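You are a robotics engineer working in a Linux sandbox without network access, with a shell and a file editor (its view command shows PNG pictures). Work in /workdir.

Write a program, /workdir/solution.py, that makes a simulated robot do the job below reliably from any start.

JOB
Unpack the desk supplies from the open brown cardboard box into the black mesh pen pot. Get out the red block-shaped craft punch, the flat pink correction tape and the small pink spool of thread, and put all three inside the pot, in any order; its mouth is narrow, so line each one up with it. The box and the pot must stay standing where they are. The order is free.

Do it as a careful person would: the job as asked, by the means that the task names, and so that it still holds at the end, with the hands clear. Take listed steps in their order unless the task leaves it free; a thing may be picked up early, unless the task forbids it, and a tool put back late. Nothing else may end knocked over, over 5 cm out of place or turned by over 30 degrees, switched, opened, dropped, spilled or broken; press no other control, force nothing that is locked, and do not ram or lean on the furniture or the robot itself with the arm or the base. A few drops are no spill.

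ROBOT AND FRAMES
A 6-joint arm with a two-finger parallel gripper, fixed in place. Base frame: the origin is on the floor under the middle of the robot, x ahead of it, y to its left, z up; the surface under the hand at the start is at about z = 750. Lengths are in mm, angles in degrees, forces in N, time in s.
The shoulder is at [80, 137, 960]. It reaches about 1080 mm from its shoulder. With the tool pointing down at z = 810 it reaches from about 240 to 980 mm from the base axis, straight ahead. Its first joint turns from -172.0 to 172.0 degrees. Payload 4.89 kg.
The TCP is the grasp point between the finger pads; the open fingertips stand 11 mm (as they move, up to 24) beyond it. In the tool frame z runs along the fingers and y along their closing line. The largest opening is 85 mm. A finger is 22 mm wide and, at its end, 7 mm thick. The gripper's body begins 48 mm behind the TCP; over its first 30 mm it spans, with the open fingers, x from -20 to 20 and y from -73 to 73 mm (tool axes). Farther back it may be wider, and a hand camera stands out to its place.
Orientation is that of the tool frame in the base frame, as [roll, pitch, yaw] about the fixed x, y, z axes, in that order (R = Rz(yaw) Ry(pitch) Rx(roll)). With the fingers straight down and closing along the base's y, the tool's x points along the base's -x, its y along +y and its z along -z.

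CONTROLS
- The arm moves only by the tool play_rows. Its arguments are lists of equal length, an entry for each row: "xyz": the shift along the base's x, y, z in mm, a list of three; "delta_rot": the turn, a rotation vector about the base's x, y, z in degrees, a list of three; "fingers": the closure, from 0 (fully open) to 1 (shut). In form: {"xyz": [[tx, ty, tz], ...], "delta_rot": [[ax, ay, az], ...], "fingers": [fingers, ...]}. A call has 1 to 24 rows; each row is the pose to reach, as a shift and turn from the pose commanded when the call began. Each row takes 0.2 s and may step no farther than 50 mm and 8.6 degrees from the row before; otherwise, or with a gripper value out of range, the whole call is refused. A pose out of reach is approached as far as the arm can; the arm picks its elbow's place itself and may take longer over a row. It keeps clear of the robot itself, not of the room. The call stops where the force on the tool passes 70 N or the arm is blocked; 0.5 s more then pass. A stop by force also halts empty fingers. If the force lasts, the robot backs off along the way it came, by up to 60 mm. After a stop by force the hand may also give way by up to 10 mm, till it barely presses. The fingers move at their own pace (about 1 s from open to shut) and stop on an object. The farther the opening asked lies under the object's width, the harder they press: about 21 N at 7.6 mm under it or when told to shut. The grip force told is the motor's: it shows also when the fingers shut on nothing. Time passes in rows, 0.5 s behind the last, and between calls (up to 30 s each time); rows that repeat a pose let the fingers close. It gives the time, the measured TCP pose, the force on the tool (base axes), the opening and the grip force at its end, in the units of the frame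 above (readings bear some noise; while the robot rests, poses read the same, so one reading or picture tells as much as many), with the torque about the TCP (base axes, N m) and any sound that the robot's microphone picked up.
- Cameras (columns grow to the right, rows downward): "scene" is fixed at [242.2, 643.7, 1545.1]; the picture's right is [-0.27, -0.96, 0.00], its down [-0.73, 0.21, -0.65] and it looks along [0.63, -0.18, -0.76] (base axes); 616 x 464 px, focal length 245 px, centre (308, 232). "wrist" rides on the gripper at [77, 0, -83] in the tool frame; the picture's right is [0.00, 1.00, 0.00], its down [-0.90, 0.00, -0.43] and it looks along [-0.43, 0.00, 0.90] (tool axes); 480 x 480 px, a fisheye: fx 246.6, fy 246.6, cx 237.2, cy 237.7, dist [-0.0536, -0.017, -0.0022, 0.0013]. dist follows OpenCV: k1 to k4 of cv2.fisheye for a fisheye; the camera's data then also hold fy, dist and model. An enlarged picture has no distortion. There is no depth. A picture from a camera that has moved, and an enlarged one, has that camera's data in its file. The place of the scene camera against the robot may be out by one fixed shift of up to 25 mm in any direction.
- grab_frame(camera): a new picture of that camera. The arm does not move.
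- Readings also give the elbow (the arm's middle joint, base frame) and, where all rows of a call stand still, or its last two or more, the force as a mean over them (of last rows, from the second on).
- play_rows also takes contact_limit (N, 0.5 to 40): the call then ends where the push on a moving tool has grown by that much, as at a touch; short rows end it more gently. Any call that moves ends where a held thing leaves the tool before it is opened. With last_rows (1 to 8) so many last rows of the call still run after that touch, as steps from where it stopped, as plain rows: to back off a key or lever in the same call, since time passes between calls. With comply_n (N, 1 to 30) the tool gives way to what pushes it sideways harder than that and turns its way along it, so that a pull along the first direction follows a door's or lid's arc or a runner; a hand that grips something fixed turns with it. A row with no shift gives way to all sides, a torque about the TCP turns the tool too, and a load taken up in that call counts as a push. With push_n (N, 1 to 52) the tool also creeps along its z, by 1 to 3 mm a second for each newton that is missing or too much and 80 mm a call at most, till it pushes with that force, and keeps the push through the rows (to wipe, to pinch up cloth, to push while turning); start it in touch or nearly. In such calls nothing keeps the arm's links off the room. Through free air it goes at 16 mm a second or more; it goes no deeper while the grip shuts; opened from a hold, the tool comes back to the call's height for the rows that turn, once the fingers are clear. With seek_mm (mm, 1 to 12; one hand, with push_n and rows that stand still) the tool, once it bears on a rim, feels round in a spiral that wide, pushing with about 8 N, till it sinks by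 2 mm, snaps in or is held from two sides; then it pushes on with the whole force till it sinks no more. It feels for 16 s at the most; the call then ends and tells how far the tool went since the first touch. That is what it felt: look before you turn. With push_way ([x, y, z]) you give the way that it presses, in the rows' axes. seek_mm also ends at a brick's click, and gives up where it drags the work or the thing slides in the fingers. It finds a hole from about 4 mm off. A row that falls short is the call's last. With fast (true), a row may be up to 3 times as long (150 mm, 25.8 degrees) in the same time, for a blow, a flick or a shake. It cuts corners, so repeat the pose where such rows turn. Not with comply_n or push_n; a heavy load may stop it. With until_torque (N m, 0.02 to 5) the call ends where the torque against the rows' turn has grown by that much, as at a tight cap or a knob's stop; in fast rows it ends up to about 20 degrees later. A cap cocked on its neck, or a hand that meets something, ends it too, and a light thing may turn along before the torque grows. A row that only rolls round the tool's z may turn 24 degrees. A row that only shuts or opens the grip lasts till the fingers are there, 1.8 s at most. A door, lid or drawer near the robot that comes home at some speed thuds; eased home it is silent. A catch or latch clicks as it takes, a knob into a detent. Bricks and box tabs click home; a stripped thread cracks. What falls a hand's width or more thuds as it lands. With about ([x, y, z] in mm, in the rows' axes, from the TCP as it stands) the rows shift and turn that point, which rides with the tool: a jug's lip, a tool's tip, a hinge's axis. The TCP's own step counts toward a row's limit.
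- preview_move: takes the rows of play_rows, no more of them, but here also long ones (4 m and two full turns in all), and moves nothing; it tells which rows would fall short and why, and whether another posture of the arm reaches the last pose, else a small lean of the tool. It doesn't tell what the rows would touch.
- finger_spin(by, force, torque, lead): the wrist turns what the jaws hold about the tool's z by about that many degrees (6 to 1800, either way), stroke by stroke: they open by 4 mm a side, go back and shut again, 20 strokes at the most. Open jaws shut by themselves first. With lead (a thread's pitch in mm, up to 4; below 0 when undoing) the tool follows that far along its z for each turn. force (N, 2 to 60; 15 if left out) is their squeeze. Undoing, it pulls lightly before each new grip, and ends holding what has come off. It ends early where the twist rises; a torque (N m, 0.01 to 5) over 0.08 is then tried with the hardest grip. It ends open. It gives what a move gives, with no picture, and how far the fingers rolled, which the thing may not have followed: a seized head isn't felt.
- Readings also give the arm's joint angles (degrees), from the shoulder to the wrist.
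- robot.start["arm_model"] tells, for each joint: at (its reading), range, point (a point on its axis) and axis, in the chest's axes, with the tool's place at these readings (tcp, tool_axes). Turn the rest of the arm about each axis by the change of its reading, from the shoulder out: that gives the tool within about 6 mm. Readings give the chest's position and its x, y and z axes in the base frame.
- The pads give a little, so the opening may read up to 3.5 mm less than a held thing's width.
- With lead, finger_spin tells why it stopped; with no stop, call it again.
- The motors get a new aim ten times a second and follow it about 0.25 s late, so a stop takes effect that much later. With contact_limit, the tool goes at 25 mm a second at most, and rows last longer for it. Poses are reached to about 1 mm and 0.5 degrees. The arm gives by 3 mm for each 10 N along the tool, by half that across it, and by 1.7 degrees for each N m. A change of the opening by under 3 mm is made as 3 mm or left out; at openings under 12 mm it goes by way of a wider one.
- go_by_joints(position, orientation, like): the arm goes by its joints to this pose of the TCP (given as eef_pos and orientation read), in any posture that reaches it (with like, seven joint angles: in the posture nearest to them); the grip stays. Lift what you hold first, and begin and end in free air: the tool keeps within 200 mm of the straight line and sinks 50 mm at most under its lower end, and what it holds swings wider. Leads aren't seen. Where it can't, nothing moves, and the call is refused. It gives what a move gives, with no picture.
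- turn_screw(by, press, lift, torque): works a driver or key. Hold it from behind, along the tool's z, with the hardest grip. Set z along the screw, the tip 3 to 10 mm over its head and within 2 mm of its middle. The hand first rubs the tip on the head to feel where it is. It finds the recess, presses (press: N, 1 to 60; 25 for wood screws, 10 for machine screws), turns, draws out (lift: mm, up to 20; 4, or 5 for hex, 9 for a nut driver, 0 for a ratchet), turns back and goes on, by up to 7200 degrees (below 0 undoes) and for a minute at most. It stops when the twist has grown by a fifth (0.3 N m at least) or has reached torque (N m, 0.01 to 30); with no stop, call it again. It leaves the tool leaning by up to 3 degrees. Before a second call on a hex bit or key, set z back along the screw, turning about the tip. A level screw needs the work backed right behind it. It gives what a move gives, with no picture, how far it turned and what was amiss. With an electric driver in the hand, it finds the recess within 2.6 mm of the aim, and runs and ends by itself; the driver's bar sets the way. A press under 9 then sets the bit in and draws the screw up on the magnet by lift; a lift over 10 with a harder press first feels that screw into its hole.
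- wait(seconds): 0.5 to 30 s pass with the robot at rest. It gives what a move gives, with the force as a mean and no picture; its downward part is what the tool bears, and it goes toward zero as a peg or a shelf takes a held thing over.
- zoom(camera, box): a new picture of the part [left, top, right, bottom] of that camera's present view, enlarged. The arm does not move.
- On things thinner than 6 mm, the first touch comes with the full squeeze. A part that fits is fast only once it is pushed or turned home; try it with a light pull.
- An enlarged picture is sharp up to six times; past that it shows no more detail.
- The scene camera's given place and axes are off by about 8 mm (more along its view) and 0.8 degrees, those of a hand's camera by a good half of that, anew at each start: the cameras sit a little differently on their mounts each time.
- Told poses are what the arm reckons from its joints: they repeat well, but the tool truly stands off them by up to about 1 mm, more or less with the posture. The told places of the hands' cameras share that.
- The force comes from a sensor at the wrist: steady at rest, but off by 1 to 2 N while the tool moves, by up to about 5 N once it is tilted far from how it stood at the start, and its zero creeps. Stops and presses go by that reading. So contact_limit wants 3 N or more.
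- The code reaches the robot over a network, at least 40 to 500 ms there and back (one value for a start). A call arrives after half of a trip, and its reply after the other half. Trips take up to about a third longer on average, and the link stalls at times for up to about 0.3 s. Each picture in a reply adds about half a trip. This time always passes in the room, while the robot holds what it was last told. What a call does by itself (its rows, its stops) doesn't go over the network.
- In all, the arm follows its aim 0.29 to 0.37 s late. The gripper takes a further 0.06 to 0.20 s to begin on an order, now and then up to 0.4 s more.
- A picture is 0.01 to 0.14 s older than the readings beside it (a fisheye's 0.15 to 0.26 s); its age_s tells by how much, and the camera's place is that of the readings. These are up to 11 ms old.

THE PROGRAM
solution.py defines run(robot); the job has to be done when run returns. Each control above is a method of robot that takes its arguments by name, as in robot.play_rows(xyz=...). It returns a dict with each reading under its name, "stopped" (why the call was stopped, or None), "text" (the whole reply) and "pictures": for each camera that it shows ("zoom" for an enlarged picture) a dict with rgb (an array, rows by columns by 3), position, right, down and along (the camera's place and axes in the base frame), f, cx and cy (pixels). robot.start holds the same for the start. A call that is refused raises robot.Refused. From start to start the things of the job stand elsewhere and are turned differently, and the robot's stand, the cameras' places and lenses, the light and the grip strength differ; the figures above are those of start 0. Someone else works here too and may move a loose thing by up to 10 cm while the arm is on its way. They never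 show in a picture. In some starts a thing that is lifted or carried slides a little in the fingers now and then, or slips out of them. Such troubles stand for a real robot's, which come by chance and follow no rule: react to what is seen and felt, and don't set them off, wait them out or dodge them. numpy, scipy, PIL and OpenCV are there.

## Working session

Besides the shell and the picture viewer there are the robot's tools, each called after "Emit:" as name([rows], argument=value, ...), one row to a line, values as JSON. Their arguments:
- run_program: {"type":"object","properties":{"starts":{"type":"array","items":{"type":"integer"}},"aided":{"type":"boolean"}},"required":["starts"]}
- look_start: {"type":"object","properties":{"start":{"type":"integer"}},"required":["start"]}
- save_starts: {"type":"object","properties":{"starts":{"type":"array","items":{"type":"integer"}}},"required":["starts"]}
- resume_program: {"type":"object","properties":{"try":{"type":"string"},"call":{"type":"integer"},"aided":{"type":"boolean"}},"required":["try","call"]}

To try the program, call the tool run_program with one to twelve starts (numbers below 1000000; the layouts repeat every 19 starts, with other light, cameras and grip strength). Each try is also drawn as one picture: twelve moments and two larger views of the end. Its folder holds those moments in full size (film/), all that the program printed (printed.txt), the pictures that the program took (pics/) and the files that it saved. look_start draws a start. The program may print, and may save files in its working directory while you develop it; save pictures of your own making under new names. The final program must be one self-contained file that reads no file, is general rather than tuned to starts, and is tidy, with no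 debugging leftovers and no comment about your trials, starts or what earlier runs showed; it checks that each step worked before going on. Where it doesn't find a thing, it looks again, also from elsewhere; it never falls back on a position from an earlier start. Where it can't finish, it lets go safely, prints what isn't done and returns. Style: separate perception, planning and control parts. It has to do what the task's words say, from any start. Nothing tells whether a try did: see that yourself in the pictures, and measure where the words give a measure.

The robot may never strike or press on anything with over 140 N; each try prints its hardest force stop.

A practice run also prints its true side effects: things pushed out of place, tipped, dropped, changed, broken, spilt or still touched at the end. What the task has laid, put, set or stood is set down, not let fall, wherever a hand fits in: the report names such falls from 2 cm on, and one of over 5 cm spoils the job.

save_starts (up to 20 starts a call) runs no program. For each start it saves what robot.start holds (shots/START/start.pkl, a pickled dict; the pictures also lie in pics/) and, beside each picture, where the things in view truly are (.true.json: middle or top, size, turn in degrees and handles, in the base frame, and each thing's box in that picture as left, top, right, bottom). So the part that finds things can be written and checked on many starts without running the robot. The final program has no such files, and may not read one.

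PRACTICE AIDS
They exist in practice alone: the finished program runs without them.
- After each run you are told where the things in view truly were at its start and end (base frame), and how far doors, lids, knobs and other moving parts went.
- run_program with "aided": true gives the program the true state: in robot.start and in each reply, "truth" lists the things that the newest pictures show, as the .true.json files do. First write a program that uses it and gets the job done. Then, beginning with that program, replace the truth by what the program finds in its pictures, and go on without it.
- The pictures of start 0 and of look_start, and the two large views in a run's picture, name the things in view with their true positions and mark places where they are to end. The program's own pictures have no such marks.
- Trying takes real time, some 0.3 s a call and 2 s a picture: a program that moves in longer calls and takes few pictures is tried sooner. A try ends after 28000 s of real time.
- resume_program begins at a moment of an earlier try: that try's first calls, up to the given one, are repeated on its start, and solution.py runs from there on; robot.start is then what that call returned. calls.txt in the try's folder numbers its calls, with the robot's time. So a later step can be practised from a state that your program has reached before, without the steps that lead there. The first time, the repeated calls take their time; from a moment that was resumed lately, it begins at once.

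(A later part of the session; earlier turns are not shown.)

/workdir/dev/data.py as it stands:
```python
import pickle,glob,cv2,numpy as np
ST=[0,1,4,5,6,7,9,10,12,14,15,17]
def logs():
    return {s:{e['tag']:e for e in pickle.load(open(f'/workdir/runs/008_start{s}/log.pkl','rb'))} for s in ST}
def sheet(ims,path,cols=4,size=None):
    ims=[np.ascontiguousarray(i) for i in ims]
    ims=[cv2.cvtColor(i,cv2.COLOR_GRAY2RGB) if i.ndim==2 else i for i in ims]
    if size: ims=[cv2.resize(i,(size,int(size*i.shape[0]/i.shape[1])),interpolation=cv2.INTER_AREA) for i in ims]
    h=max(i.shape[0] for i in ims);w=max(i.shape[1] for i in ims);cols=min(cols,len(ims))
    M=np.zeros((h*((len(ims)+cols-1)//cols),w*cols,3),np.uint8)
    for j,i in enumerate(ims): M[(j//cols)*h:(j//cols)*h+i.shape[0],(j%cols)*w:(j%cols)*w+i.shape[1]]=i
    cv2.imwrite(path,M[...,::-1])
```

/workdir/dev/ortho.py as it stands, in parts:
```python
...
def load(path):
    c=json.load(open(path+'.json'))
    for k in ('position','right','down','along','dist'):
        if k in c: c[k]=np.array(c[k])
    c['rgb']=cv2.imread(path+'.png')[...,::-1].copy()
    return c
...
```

View /workdir/start0/pics/000_scene.png

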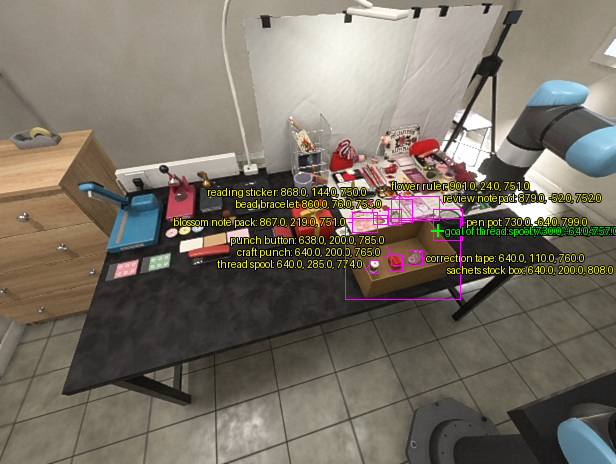

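View /workdir/start0/pics/000_wrist.png

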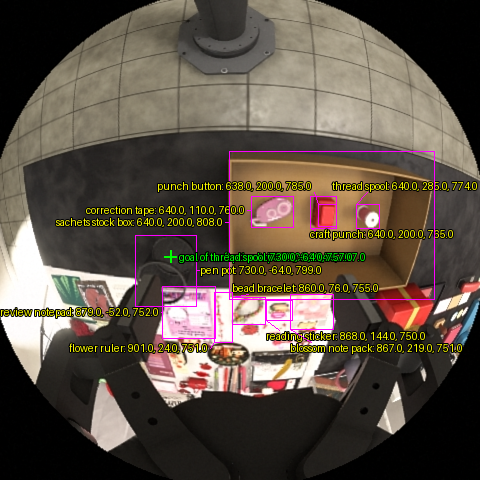

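```bash
cd /workdir/dev && cat e6.py ov.py ortho.py && python3 -c "
from data import *
L=logs()
for tag in ['fingers85','fingers30','pot','potnear','box','table']:
    sheet([L[s][tag]['cam']['rgb'] for s in ST],f'/tmp/s_{tag}.png',4,360)
print({k:(v if k!='rgb' else v.shape) for k,v in L[0]['fingers85']['cam'].items()})
print({k:(v if k!='rgb' else v.shape) for k,v in L[0]['box']['cam'].items()})
print(L[0]['box']['truth'])
import pickle
r=pickle.load(open('ref.pkl','rb'))
for s in r: print(s,r[s].round(2))
"
```

```text
def F(w): return float(np.clip(1-w/85.,0,1))
def run(robot):
    a = Arm(robot); log=[]
    def snap(tag,box=None):
        g=robot.zoom(camera='wrist',box=box) if box else robot.grab_frame(camera='wrist')
        log.append(dict(tag=tag,cam=g['pictures']['zoom' if box else 'wrist'],truth=g['truth'],read={k:v for k,v in a.last.items() if k not in('pictures','truth')}))
        return truth(g)
    T=truth(robot.start)
    c=np.array(T['pen pot']['centre'][:2]); b=np.array(T['thread spool']['centre'][:2])-[0,85]
    a.move([*(b+[50,0]),1020],down(180),hold=2); snap('box')
    a.move([*(b+[-20,0]),890],hold=2); snap('fingers85',[117,160,357,400])
    a.move(f=F(30),hold=4); snap('fingers30',[117,160,357,400])
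    a.move([*(b+[40,0]),930],f=0,hold=2); snap('items',[87,20,387,320])
    a.move([*(b+[0,-60]),930],down(90),hold=2); snap('items90',[87,20,387,320])
    a.move([*(b+[0,60]),930],down(270),hold=2); snap('items270',[87,20,387,320])
    a.move([*(b+[60,-400]),1000],down(180),hold=2); snap('table')
    a.move([*(c+[0,40]),920],down(270),f=F(34),hold=2); snap('pot',[107,60,367,320])
    a.move([*c,880],hold=2); snap('potnear',[107,100,367,360])
    pickle.dump(log,open('log.pkl','wb'))
from calib_ref import *
ref=pickle.load(open('ref.pkl','rb'))
a=np.radians(25.49)
MA=np.array([[0,1,0],[-np.cos(a),0,-np.sin(a)],[-np.sin(a),0,np.cos(a)]]).T; MP=np.array([77,0,-82.8])
def toolcam(cam,x):
    c=dict(cam); c['position']=MP; c['right'],c['down'],c['along']=MA.T
    return adj(c,x)
def tipz(w): return -77.5+np.sqrt(57.5**2-(w/2-5.7)**2)+44.5
if __name__=='__main__':
  ims=[]
  for s in (0,15,6):
    for tag in ('fingers85','fingers30'):
        e=L[s][tag]; c=toolcam(e['cam'],ref[s]); w=e['read']['grip_width']; tz=tipz(w)
        im=cv2.resize((255*(e['cam']['rgb']/255.)**.6).astype(np.uint8),None,fx=2,fy=2,interpolation=cv2.INTER_CUBIC)
        for sg in (1,-1):
            V=np.array([[x,sg*y,z] for x in (-11,11) for y in (w/2,w/2+7.5) for z in (tz,tz-37.5)])
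            u=(project(c,V)+.5)*2-.5
            for i in range(8):
                for j in (1,2,4):
                    if i&j==0: cv2.line(im,tuple((u[i]*16).astype(int)),tuple((u[i|j]*16).astype(int)),(0,255,0),1,cv2.LINE_AA,4)
        ims.append(im[330:])
  sheet(ims,'/tmp/a.png',2)
import sys; sys.path.insert(0,'dev')
from lib import *
def load(path):
    c=json.load(open(path+'.json'))
    for k in ('position','right','down','along','dist'):
        if k in c: c[k]=np.array(c[k])
    c['rgb']=cv2.imread(path+'.png')[...,::-1].copy()
    return c
def ortho(cam,c,z,half=50,s=6,gamma=1.0):
    a=np.arange(-half,half,1/s)
    A,B=np.meshgrid(a,a)  # right = +y, down = +x
    P=np.stack([c[0]+B,c[1]+A,0*A+z],-1)
    uv=project(cam,P.reshape(-1,3)).reshape(A.shape+(2,)).astype(np.float32)
    im=cv2.remap(cam['rgb'],uv[...,0],uv[...,1],cv2.INTER_CUBIC)
    im=(255*(im/255.)**gamma).astype(np.uint8)
    for t in range(-half,half,5):
        for u in range(-half,half,5):
            cv2.circle(im,(int((t+half)*s),int((u+half)*s)),1 if (t%10==0 and u%10==0) else 0,(0,0,255) if t==0 or u==0 else (0,255,255),-1)
    return im
if __name__=='__main__':
    d='runs/002_start2/pics/'
    o=[ortho(load(d+'003_zoom'),(640,110),763),ortho(load(d+'009_zoom'),(640,110),763),ortho(load(d+'014_zoom'),(661,-82),846.5,gamma=.6),
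       ortho(load(d+'004_zoom'),(640,200),775),ortho(load(d+'005_zoom'),(640,285),796),ortho(load(d+'014_zoom'),(661,-82),757,gamma=.6)]
    cv2.imwrite('/tmp/a.png',np.vstack([np.hstack(o[:3]),np.hstack(o[3:])])[...,::-1])
{'position': array([542.7, 200.3, 973.1]), 'right': array([-1.4e-03,  1.0e+00,  1.0e-04]), 'down': array([0.9022, 0.0013, 0.4313]), 'along': array([ 4.313e-01,  7.000e-04, -9.022e-01]), 'f': 346.6, 'cx': 240.4, 'cy': 140.9, 'age_s': 0.193, 'rgb': (480, 480, 3)}
{'position': array([ 612.1,  200.1, 1102.4]), 'right': array([-1.4e-03,  1.0e+00,  3.0e-04]), 'down': array([0.9023, 0.0011, 0.4309]), 'along': array([ 4.309e-01,  9.000e-04, -9.023e-01]), 'f': 246.6, 'cx': 237.2, 'cy': 237.7, 'fy': 246.6, 'dist': array([-0.0536, -0.017 , -0.0022,  0.0013]), 'model': 'fisheye', 'age_s': 0.18, 'rgb': (480, 480, 3)}
[{'name': 'correction tape', 'centre': [640.0, 110.0, 760.0], 'size': [67.0, 45.0, 14.0], 'yaw': -90.0, 'tilt': 0, 'foot_top_z': [753.0, 767.0]}, {'name': 'pen pot', 'centre': [730.0, -64.0, 799.0], 'size': [80.0, 80.0, 98.0], 'yaw': -145.0, 'tilt': 0, 'foot_top_z': [750.0, 848.0]}, {'name': 'craft punch', 'centre': [640.0, 200.0, 765.0], 'size': [34.0, 50.0, 25.0], 'yaw': -90.0, 'tilt': 0, 'foot_top_z': [753.0, 778.0]}, {'name': 'thread spool', 'centre': [640.0, 285.0, 774.0], 'size': [28.0, 28.0, 43.0], 'yaw': -90.0, 'tilt': 0, 'foot_top_z': [753.0, 796.0]}, {'name': 'sachets stock box', 'centre': [640.0, 200.0, 808.0], 'size': [191.0, 311.0, 116.0], 'yaw': 0.0, 'tilt': 0, 'foot_top_z': [750.0, 866.0]}, {'name': 'punch button', 'centre': [638.0, 200.0, 785.0], 'moves': 'slides', 'axis': [0.0, 0.0, -1.0], 'now': -0.0, 'shut_open': [0.0, 6.0]}, {'name': 'blossom note pack', 'centre': [867.0, 219.0, 751.0], 'size': [91.0, 118.0, 3.0], 'yaw': -90.0, 'tilt':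 0, 'foot_top_z': [750.0, 753.0]}, {'name': 'reading sticker', 'centre': [868.0, 144.0, 750.0], 'size': [55.0, 55.0, 0.0], 'yaw': -90.0, 'tilt': 0, 'foot_top_z': [750.0, 750.0]}, {'name': 'torn sticker', 'centre': [845.0, 322.0, 750.0], 'size': [52.0, 44.0, 0.0], 'yaw': -78.0, 'tilt': 0, 'foot_top_z': [750.0, 750.0]}, {'name': 'bead bracelet', 'centre': [860.0, 76.0, 755.0], 'size': [66.0, 80.0, 10.0], 'yaw': -90.0, 'tilt': 0, 'foot_top_z': [750.0, 760.0]}, {'name': 'coffee sticker', 'centre': [927.0, 220.0, 751.0], 'size': [59.0, 49.0, 0.0], 'yaw': -90.0, 'tilt': 0, 'foot_top_z': [750.0, 751.0]}, {'name': 'box lid', 'centre': [885.0, 445.0, 847.0], 'size': [139.0, 139.0, 52.0], 'yaw': -90.0, 'tilt': 0, 'foot_top_z': [821.0, 873.0]}, {'name': 'library card sticker', 'centre': [927.0, 139.0, 750.0], 'size': [60.0, 44.0, 0.0], 'yaw': -90.0, 'tilt': 0, 'foot_top_z': [750.0, 751.0]}, {'name': 'bouquet sticker', 'centre': [926.0, 84.0, 750.0], 'size': [54.0, 53.0, 0.0], 'yaw': -90.0, 'tilt': 0, 'foot_top_z': [750.0, 750.0]}, {'name': 'flower ruler', 'centre': [901.0, 24.0, 751.0], 'size': [30.0, 170.0, 2.0], 'yaw': -89.0, 'tilt': 0, 'foot_top_z': [750.0, 751.0]}, {'name': 'gift box', 'centre': [885.0, 445.0, 798.0], 'size': [131.0, 131.0, 97.0], 'yaw': -90.0, 'tilt': 0, 'foot_top_z': [750.0, 847.0]}]
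0 [-5.47  3.6   4.02  0.45 -0.09 -0.04  0.79 -0.28]
1 [-3.65 -2.31 -3.92 -0.15 -0.27  0.33  0.87 -0.11]
4 [ 0.93 -0.19  2.89  0.03 -0.44 -0.4   0.82  0.01]
5 [-4.11  3.08  3.49 -0.03 -0.19 -0.17  1.    0.29]
6 [ 1.29 -3.05  5.42 -0.19 -0.37 -0.04  0.5   0.04]
7 [ 0.12  2.23 -1.61 -0.58 -0.98 -0.38  1.22  0.43]
9 [ 2.72 -1.32 -2.11 -0.12 -0.17 -0.14  0.68 -0.  ]
10 [-1.97  6.17 -1.89  0.02 -0.45  0.15  1.81  0.28]
12 [-2.45 -3.83 -0.45 -0.42  0.01 -0.04  0.36 -0.11]
14 [ 1.55 -1.57  0.08 -0.11 -0.17 -0.47  0.42  0.07]
15 [-1.79  1.12 -9.02  0.2  -0.37  0.49  1.31 -0.17]
17 [ 0.76 -0.02 -1.65 -0.54  0.55 -0.61  0.35 -0.27]
```

View /tmp/s_fingers85.png

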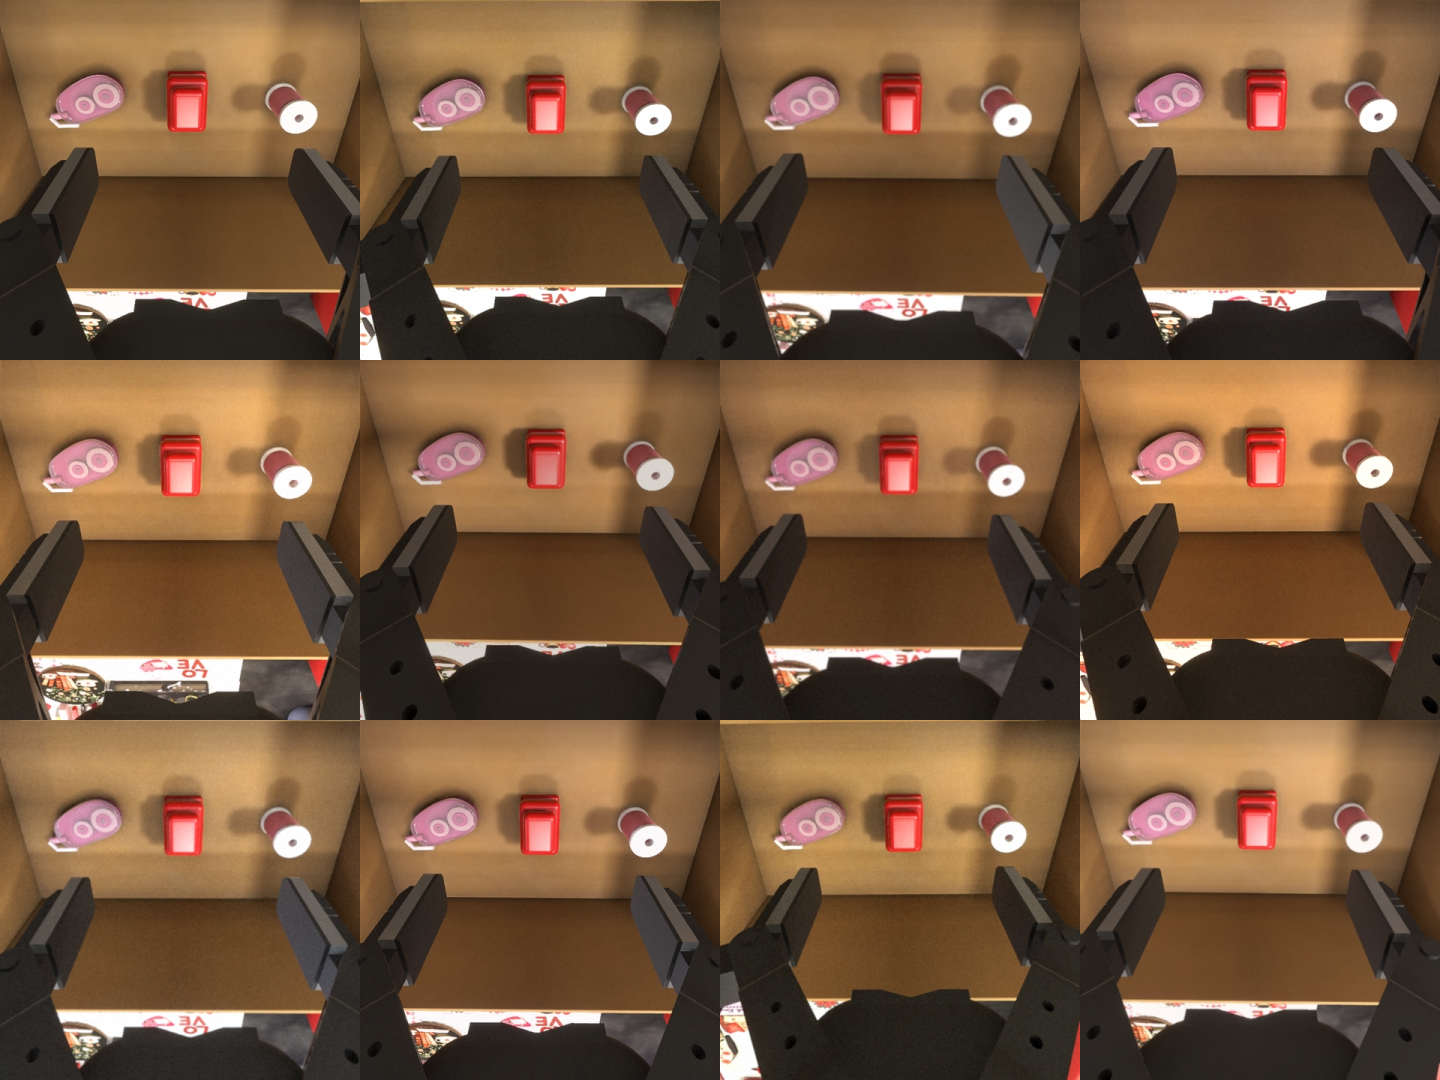

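View /tmp/s_fingers30.png

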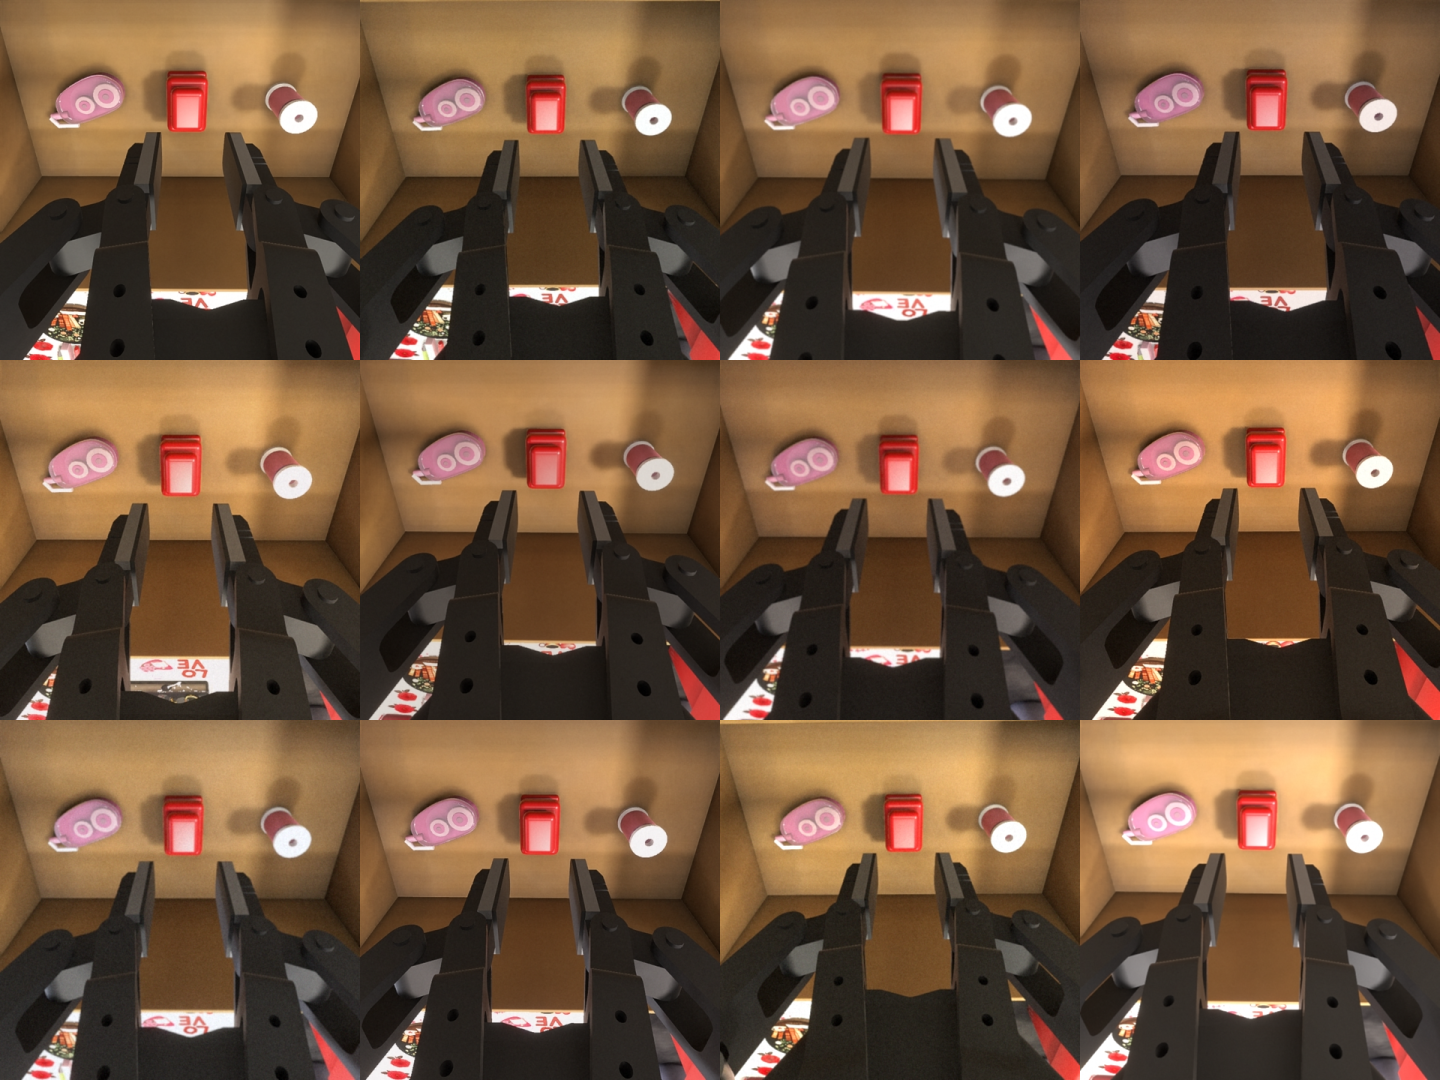

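View /tmp/s_pot.png

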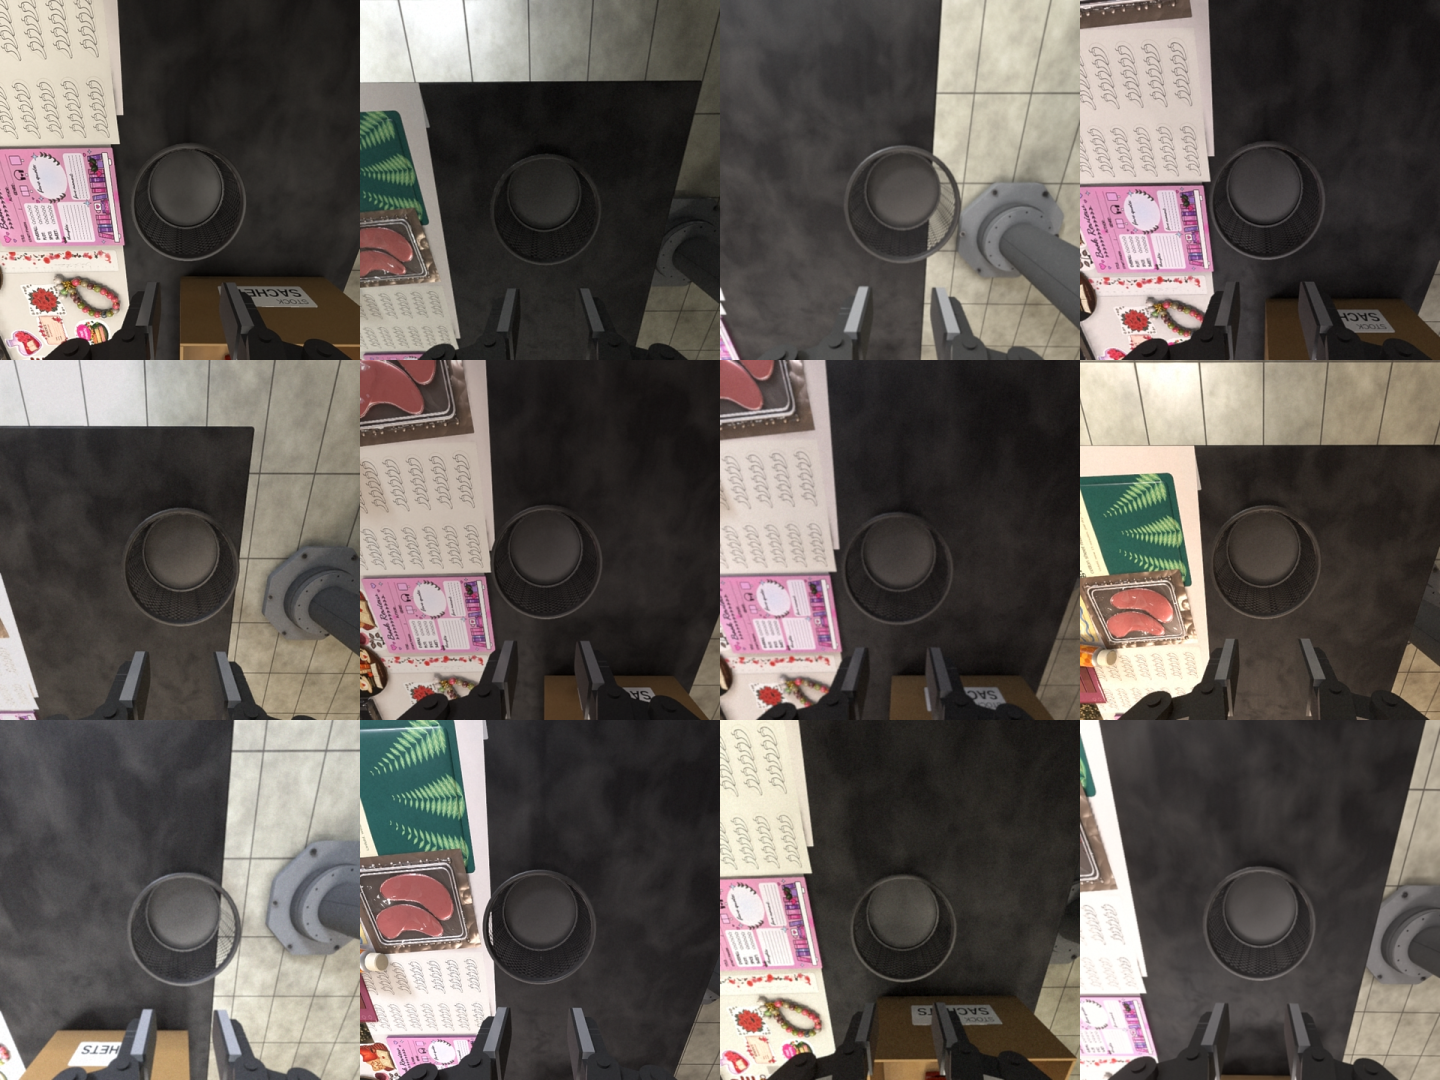

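View /tmp/s_table.png

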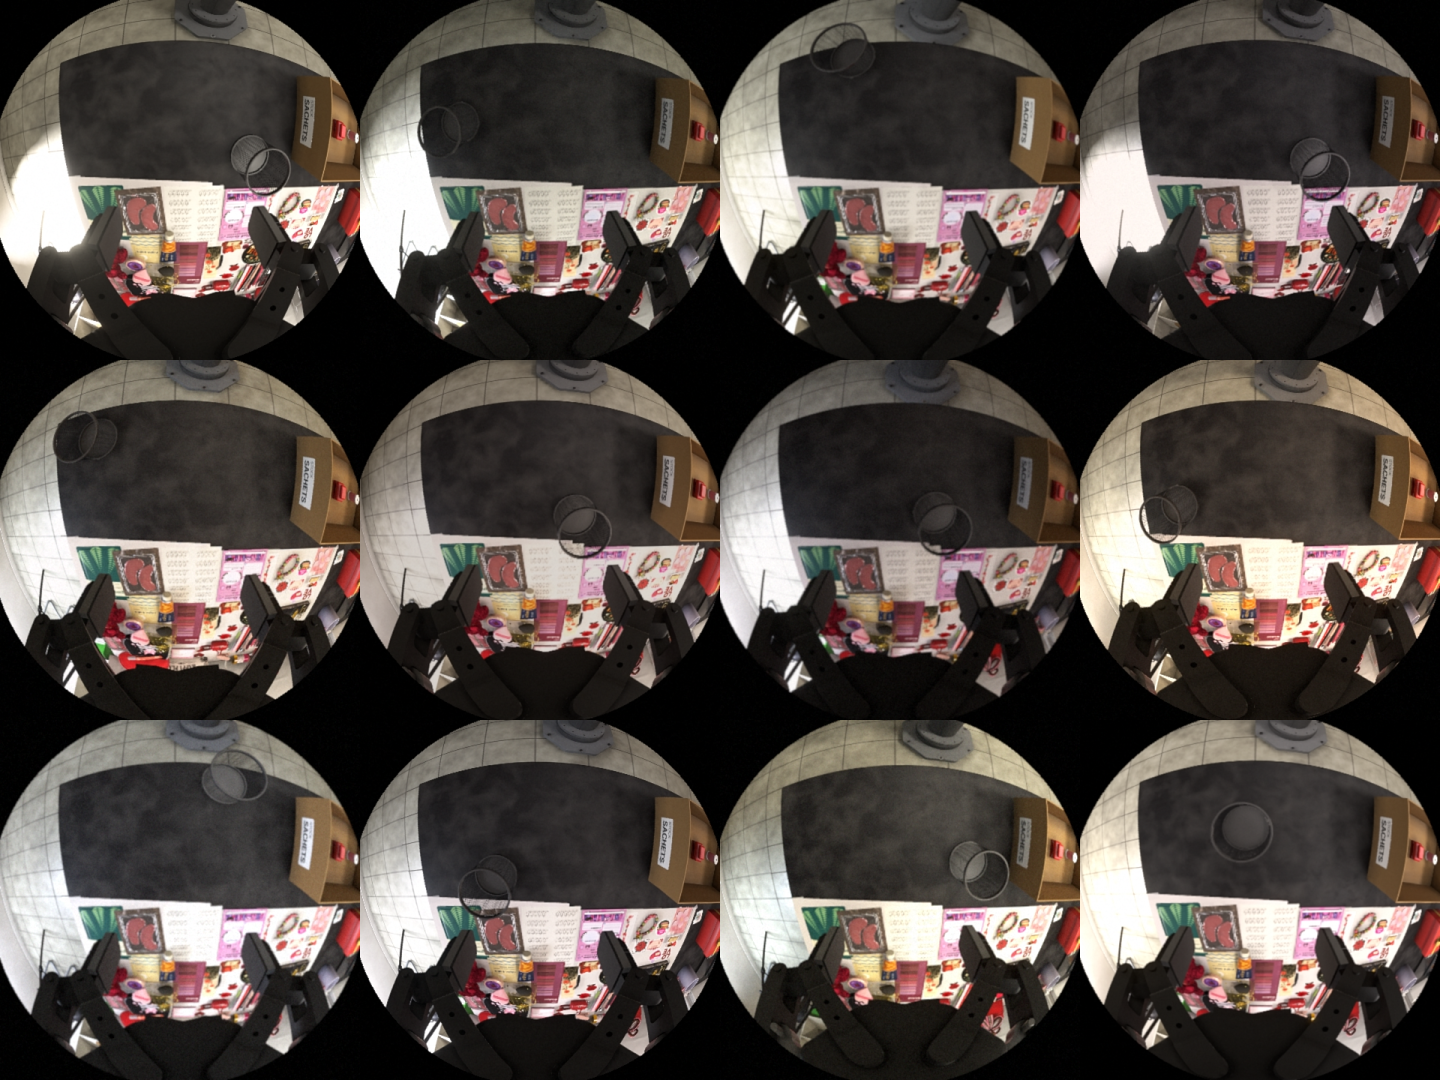

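```bash
cd /workdir && python3 -c "
import pickle,numpy as np
for s in (0,5):
    d=pickle.load(open(f'shots/{s}/start.pkl','rb'))
    print(d.keys()); print(d['arm_model']); print(d['eef_pos'],d['orientation'],d['joint angles'])
for s in range(19):
    d=pickle.load(open(f'shots/{s}/start.pkl','rb')); print(s,d['eef_pos'],d['orientation'],d['chest position'])
"; cat runs/007_start3/printed.txt | cut -c1-220 | head -70; grep -h MOVED runs/*/printed.txt; ls runs/007_start3 runs/007_start3/pics | head -60
```

```text
dict_keys(['stopped', 'text', 't', 'eef_pos', 'orientation', 'contact_force', 'torque', 'grip_width', 'gripper_force', 'joint angles', 'elbow', 'chest position', 'chest axes', 'pictures', 'arm_model'])
{'at': [-8.19, 3.54, 0.0, 98.3, 101.84, 90.02, -8.18], 'range': [[-170.0, 170.0], [-95.0, 112.0], [0.0, 0.0], [2.0, 164.0], [-66.0, 273.0], [-170.0, 170.0], [-175.0, 175.0]], 'point': [[60.0, 0.0, 0.0], [79.7, 136.6, 0.0], [79.7, 136.6, 0.0], [87.0, 3.2, 424.2], [466.7, -51.5, 343.8], [484.8, 74.2, 343.8], [583.8, 60.0, 243.8]], 'axis': [[0.0, 0.0, 1.0], [0.1425, 0.9898, 0.0], [0.0, 0.0, 0.0], [0.1425, 0.9898, 0.0], [-0.1425, -0.9898, 0.0], [-0.9898, 0.1425, -0.0001], [0.0, -0.0003, -1.0]], 'slides': [False, False, False, False, False, False, False], 'tcp': [583.8, 59.9, 101.7], 'tool_axes': [[-1.0, 0.0002, 0.0], [0.0002, 1.0, -0.0003], [0.0, -0.0003, -1.0]]}
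[584.0, 60.0, 1061.8] [180.0, 0.0, 180.0] [-8.2, 3.5, 0.0, 98.3, 101.8, 90.0, -8.2]
dict_keys(['stopped', 'text', 't', 'eef_pos', 'orientation', 'contact_force', 'torque', 'grip_width', 'gripper_force', 'joint angles', 'elbow', 'chest position', 'chest axes', 'pictures', 'arm_model'])
{'at': [12.81, 2.92, 0.0, 98.58, 101.53, 90.03, 12.78], 'range': [[-170.0, 170.0], [-95.0, 112.0], [0.0, 0.0], [2.0, 164.0], [-66.0, 273.0], [-170.0, 170.0], [-175.0, 175.0]], 'point': [[60.0, 0.0, 0.0], [29.4, 134.6, 0.0], [29.4, 134.6, 0.0], [79.6, 11.6, 424.4], [454.1, 96.8, 346.3], [426.0, 220.7, 346.3], [523.5, 242.8, 246.3]], 'axis': [[0.0, 0.0, 1.0], [-0.2218, 0.9751, 0.0], [0.0, 0.0, 0.0], [-0.2218, 0.9751, 0.0], [0.2218, -0.9751, 0.0], [-0.9751, -0.2218, -0.0005], [0.0006, -0.0004, -1.0]], 'slides': [False, False, False, False, False, False, False], 'tcp': [523.6, 242.7, 104.3], 'tool_axes': [[-1.0, -0.0006, -0.0006], [-0.0006, 1.0, -0.0004], [0.0006, -0.0004, -1.0]]}
[523.5, 242.6, 1064.1] [180.0, 0.0, 180.0] [12.8, 2.9, 0.0, 98.6, 101.5, 90.0, 12.8]
0 [584.0, 60.0, 1061.8] [180.0, 0.0, 180.0] [-0.0, 0.1, 959.9]
1 [503.8, 304.6, 1086.6] [-180.0, 0.1, -180.0] [-0.1, -0.0, 959.8]
2 [580.4, -3.3, 1167.8] [-180.0, 0.0, -180.0] [-0.1, 0.0, 960.2]
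3 [536.4, 200.0, 1106.3] [180.0, 0.0, -179.9] [-0.1, -0.0, 960.1]
4 [553.4, 98.9, 1068.9] [-180.0, 0.0, 179.9] [0.0, -0.1, 959.9]
5 [523.5, 242.6, 1064.1] [180.0, 0.0, 180.0] [0.1, -0.3, 960.0]
6 [521.6, -205.6, 1135.9] [-180.0, 0.0, -180.0] [-0.1, 0.0, 960.0]
7 [560.2, -16.9, 1145.8] [180.0, 0.0, 180.0] [-0.1, -0.1, 960.1]
8 [503.7, -225.1, 1065.5] [-179.9, 0.0, 180.0] [0.1, -0.1, 960.1]
9 [557.2, -80.7, 1163.2] [-180.0, 0.0, -180.0] [-0.1, -0.0, 959.9]
10 [313.0, 315.8, 1120.8] [180.0, 0.0, 179.9] [0.0, -0.0, 960.0]
11 [506.1, -190.7, 1075.1] [180.0, 0.0, 179.9] [-0.1, -0.1, 960.1]
12 [383.7, 385.4, 1132.8] [-180.0, 0.1, 180.0] [-0.0, -0.1, 960.1]
13 [546.0, -126.2, 1100.4] [-180.0, 0.1, 179.9] [0.0, -0.1, 960.1]
14 [521.1, 248.6, 1168.3] [-180.0, 0.1, -179.9] [0.2, -0.1, 960.0]
15 [351.0, 451.6, 1094.0] [180.0, 0.1, 180.0] [0.0, -0.0, 960.0]
16 [385.0, 479.0, 1093.1] [-180.0, 0.0, -180.0] [0.2, 0.1, 959.9]
17 [448.4, -298.3, 1119.4] [180.0, -0.1, 179.7] [0.0, -0.1, 959.9]
18 [321.3, 291.6, 1147.8] [-180.0, 0.0, 180.0] [0.1, -0.1, 960.0]
   far corr [690, 60, 760] y-90 t0 | craf [690, 150, 765] y-90 t0 | thre [690, 235, 774] y-90 t0 | pen  [594, -244, 799] y92 t0 | sach [690, 150, 808] y0 t0
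   near corr [690, 60, 760] y-90 t0 | craf [690, 150, 765] y-90 t0 | thre [690, 235, 774] y-90 t0 | pen  [594, -244, 799] y92 t0 | sach [690, 150, 808] y0 t0
craft punch grip 33.8 21.0 [0.5, -0.3, 0.9] [689.7, 150.1, 790.2] 13.3
STOP stopped in row 8: the held thing left the tool; the commanded pose is now the measured one [690.0, 150.3, 930.1] [-0.1, -0.3, -0.3] None
lift 0.0 15.6
   far corr [690, 60, 760] y-90 t0 | craf [688, 150, 765] y-93 t0 | thre [690, 235, 774] y-90 t0 | pen  [594, -244, 799] y92 t0 | sach [690, 150, 808] y0 t0
   near corr [690, 60, 760] y-90 t0 | craf [688, 150, 765] y-93 t0 | thre [690, 235, 774] y-90 t0 | pen  [594, -244, 799] y92 t0 | sach [690, 150, 808] y0 t0
craft punch grip 0.0 15.9 [-0.1, -0.5, 0.8] [688.5, 149.5, 789.7] 27.0
lift 0.0 29.7
   far corr [690, 60, 760] y-90 t0 | craf [639, 216, 765] y-93 t0 | thre [690, 235, 774] y-90 t0 | pen  [594, -244, 799] y92 t0 | sach [690, 150, 808] y0 t0
   near corr [690, 60, 760] y-90 t0 | craf [639, 216, 765] y-93 t0 | thre [690, 235, 774] y-90 t0 | pen  [594, -244, 799] y92 t0 | sach [690, 150, 808] y0 t0
craft punch grip 33.8 20.8 [-0.1, 0.2, 1.0] [639.3, 216.0, 790.4] 41.0
lift 33.8 43.8
   over corr [690, 60, 760] y-90 t0 | craf [593, -245, 898] y-90 t0 | thre [690, 235, 774] y-90 t0 | pen  [594, -244, 799] y92 t0 | sach [690, 150, 808] y0 t0
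down [594.7, -244.3, 832.4] [0.1, -0.5, -0.3] 33.8
   in corr [690, 60, 760] y-90 t0 | craf [594, -245, 801] y-90 t0 | thre [690, 235, 774] y-90 t0 | pen  [594, -244, 799] y92 t0 | sach [690, 150, 808] y0 t0
open 38.0 None
   out corr [690, 60, 760] y-90 t0 | craf [589, -245, 766] y-84 t0 | thre [690, 235, 774] y-90 t0 | pen  [594, -245, 799] y92 t0 | sach [690, 150, 808] y0 t0
   far corr [690, 60, 760] y-90 t0 | craf [589, -245, 766] y-84 t0 | thre [690, 235, 774] y-90 t0 | pen  [594, -245, 799] y92 t0 | sach [690, 150, 808] y0 t0
   near corr [690, 60, 760] y-90 t0 | craf [589, -245, 766] y-84 t0 | thre [690, 235, 774] y-90 t0 | pen  [594, -245, 799] y92 t0 | sach [690, 150, 808] y0 t0
correction tape grip 35.0 21.0 [-0.3, -0.3, 1.6] [688.3, 64.6, 779.5] 76.3
STOP stopped in row 10: the held thing left the tool; the commanded pose is now the measured one [687.6, 64.8, 929.4] [-0.5, -1.6, 0.3] thud
lift 0.0 79.0
   far corr [685, 64, 760] y-89 t0 | craf [589, -245, 766] y-84 t0 | thre [690, 235, 774] y-90 t0 | pen  [594, -245, 799] y92 t0 | sach [690, 150, 808] y0 t0
   near corr [685, 64, 760] y-89 t0 | craf [589, -245, 766] y-84 t0 | thre [690, 235, 774] y-90 t0 | pen  [594, -245, 799] y92 t0 | sach [690, 150, 808] y0 t0
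correction tape grip 35.0 20.2 [-0.7, -1.3, 1.1] [683.3, 69.4, 779.6] 90.2
STOP stopped in row 6: the held thing left the tool; the commanded pose is now the measured one [682.4, 69.4, 890.4] [-0.6, -0.9, 0.7] None
lift 0.0 92.2
   far corr [685, 69, 760] y-89 t0 | craf [589, -245, 766] y-84 t0 | thre [690, 235, 774] y-90 t0 | pen  [594, -245, 799] y92 t0 | sach [690, 150, 808] y0 t0
   near corr [685, 69, 760] y-89 t0 | craf [589, -245, 766] y-84 t0 | thre [690, 235, 774] y-90 t0 | pen  [594, -245, 799] y92 t0 | sach [690, 150, 808] y0 t0
correction tape grip 35.0 20.6 [-0.2, -0.6, 1.4] [683.1, 74.5, 779.6] 102.8
lift 35.0 105.7
   over corr [602, -243, 910] y154 t26 | craf [589, -245, 766] y-84 t0 | thre [690, 235, 774] y-90 t0 | pen  [594, -245, 799] y92 t0 | sach [690, 150, 808] y0 t0
STOP stopped in row 17: the force on the tool changed by as much as was asked; the commanded pose now lies on the row's line, as far along as the tool got [594.3, -245.0, 838.0] [-0.2, 0.1, 0.0] None
down [594.3, -245.0, 838.0] [-0.2, 0.1, 0.0] 34.6
   in corr [603, -245, 818] y151 t35 | craf [592, -246, 766] y-85 t0 | thre [690, 235, 774] y-90 t0 | pen  [599, -246, 799] y92 t0 | sach [690, 150, 808] y0 t0
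open 39.1 None
   out corr [601, -241, 798] y156 t0 | craf [592, -246, 766] y-85 t0 | thre [690, 235, 774] y-90 t0 | pen  [599, -245, 799] y92 t0 | sach [690, 150, 808] y0 t0
   far corr [601, -241, 798] y156 t0 | craf [592, -246, 766] y-85 t0 | thre [690, 235, 774] y-90 t0 | pen  [599, -245, 799] y92 t0 | sach [690, 150, 808] y0 t0
   near corr [601, -241, 798] y156 t0 | craf [592, -246, 766] y-85 t0 | thre [690, 235, 774] y-90 t0 | pen  [599, -245, 799] y92 t0 | sach [690, 150, 808] y0 t0
thread spool grip 27.7 20.8 [0.9, 0.7, -1.2] [690.1, 223.8, 790.8] 137.6
STOP stopped in row 9: the held thing left the tool; the commanded pose is now the measured one [689.3, 223.8, 930.7] [0.8, 1.0, -2.7] None
lift 0.0 139.8
   far corr [601, -241, 798] y156 t0 | craf [592, -246, 766] y-85 t0 | thre [686, 168, 767] y-2 t90 | pen  [599, -245, 799] y92 t0 | sach [690, 150, 808] y0 t0
   near corr [601, -241, 798] y156 t0 | craf [592, -246, 766] y-85 t0 | thre [686, 168, 767] y-2 t90 | pen  [599, -245, 799] y92 t0 | sach [690, 150, 808] y0 t0
STOP stopped in row 2: the force on the tool changed by as much as was asked; the commanded pose now lies on the row's line, as far along as the tool got [697.3, 167.4, 836.1] [0.2, 0.8, 1.0] None
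   far corr [601, -241, 798] y156 t0 | craf [592, -246, 766] y-85 t0 | thre [685, 168, 767] y-2 t90 | pen  [599, -245, 799] y92 t0 | sach [689, 150, 808] y0 t0
   near corr [601, -241, 798] y156 t0 | craf [592, -246, 766] y-85 t0 | thre [685, 168, 767] y-2 t90 | pen  [599, -245, 799] y92 t0 | sach [689, 150, 808] y0 t0
STOP stopped in row 3: the force on the tool changed by as much as was asked; the commanded pose now lies on the row's line, as far along as the tool got [696.3, 167.5, 836.1] [0.5, 0.5, 0.0] None
   over corr [601, -241, 798] y156 t0 | craf [592, -246, 766] y-85 t0 | thre [678, 91, 767] y178 t90 | pen  [599, -245, 799] y92 t0 | sach [673, 57, 808] y0 t0
STOP stopped in row 14: the force on the tool changed by as much as was asked; the commanded pose now lies on the row's line, as far along as the tool got [592.6, -244.6, 853.0] [0.0, -0.2, -0.7] None
down [592.6, -244.6, 853.0] [0.0, -0.2, -0.7] 41.4
   in corr [599, -241, 798] y156 t0 | craf [590, -246, 766] y-85 t0 | thre [678, 91, 767] y178 t90 | pen  [597, -245, 799] y92 t0 | sach [673, 57, 808] y0 t0
open 44.1 None
   out corr [583, -242, 861] y156 t22 | craf [563, -247, 835] y-84 t22 | thre [678, 91, 767] y178 t90 | pen  [582, -246, 863] y93 t22 | sach [673, 57, 808] y0 t0
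runs/007_start3:
calls.txt
film
film.png
pics
printed.txt
solution.py

runs/007_start3/pics:
000_scene.json
000_scene.png
000_wrist.json
000_wrist.png
003_wrist.json
003_wrist.png
007_zoom.json
007_zoom.png
014_wrist.json
014_wrist.png
017_zoom.json
017_zoom.png
024_wrist.json
024_wrist.png
028_zoom.json
028_zoom.png
035_zoom.json
035_zoom.png
039_zoom.json
039_zoom.png
044_zoom.json
044_zoom.png
046_wrist.json
046_wrist.png
050_zoom.json
050_zoom.png
057_wrist.json
057_wrist.png
060_zoom.json
060_zoom.png
067_wrist.json
067_wrist.png
070_zoom.json
070_zoom.png
077_zoom.json
077_zoom.png
081_zoom.json
081_zoom.png
086_zoom.json
086_zoom.png
088_wrist.json
088_wrist.png
092_zoom.json
092_zoom.png
098_wrist.json
098_wrist.png
102_zoom.json
102_zoom.png
105_wrist.json
105_wrist.png
109_zoom.json
```

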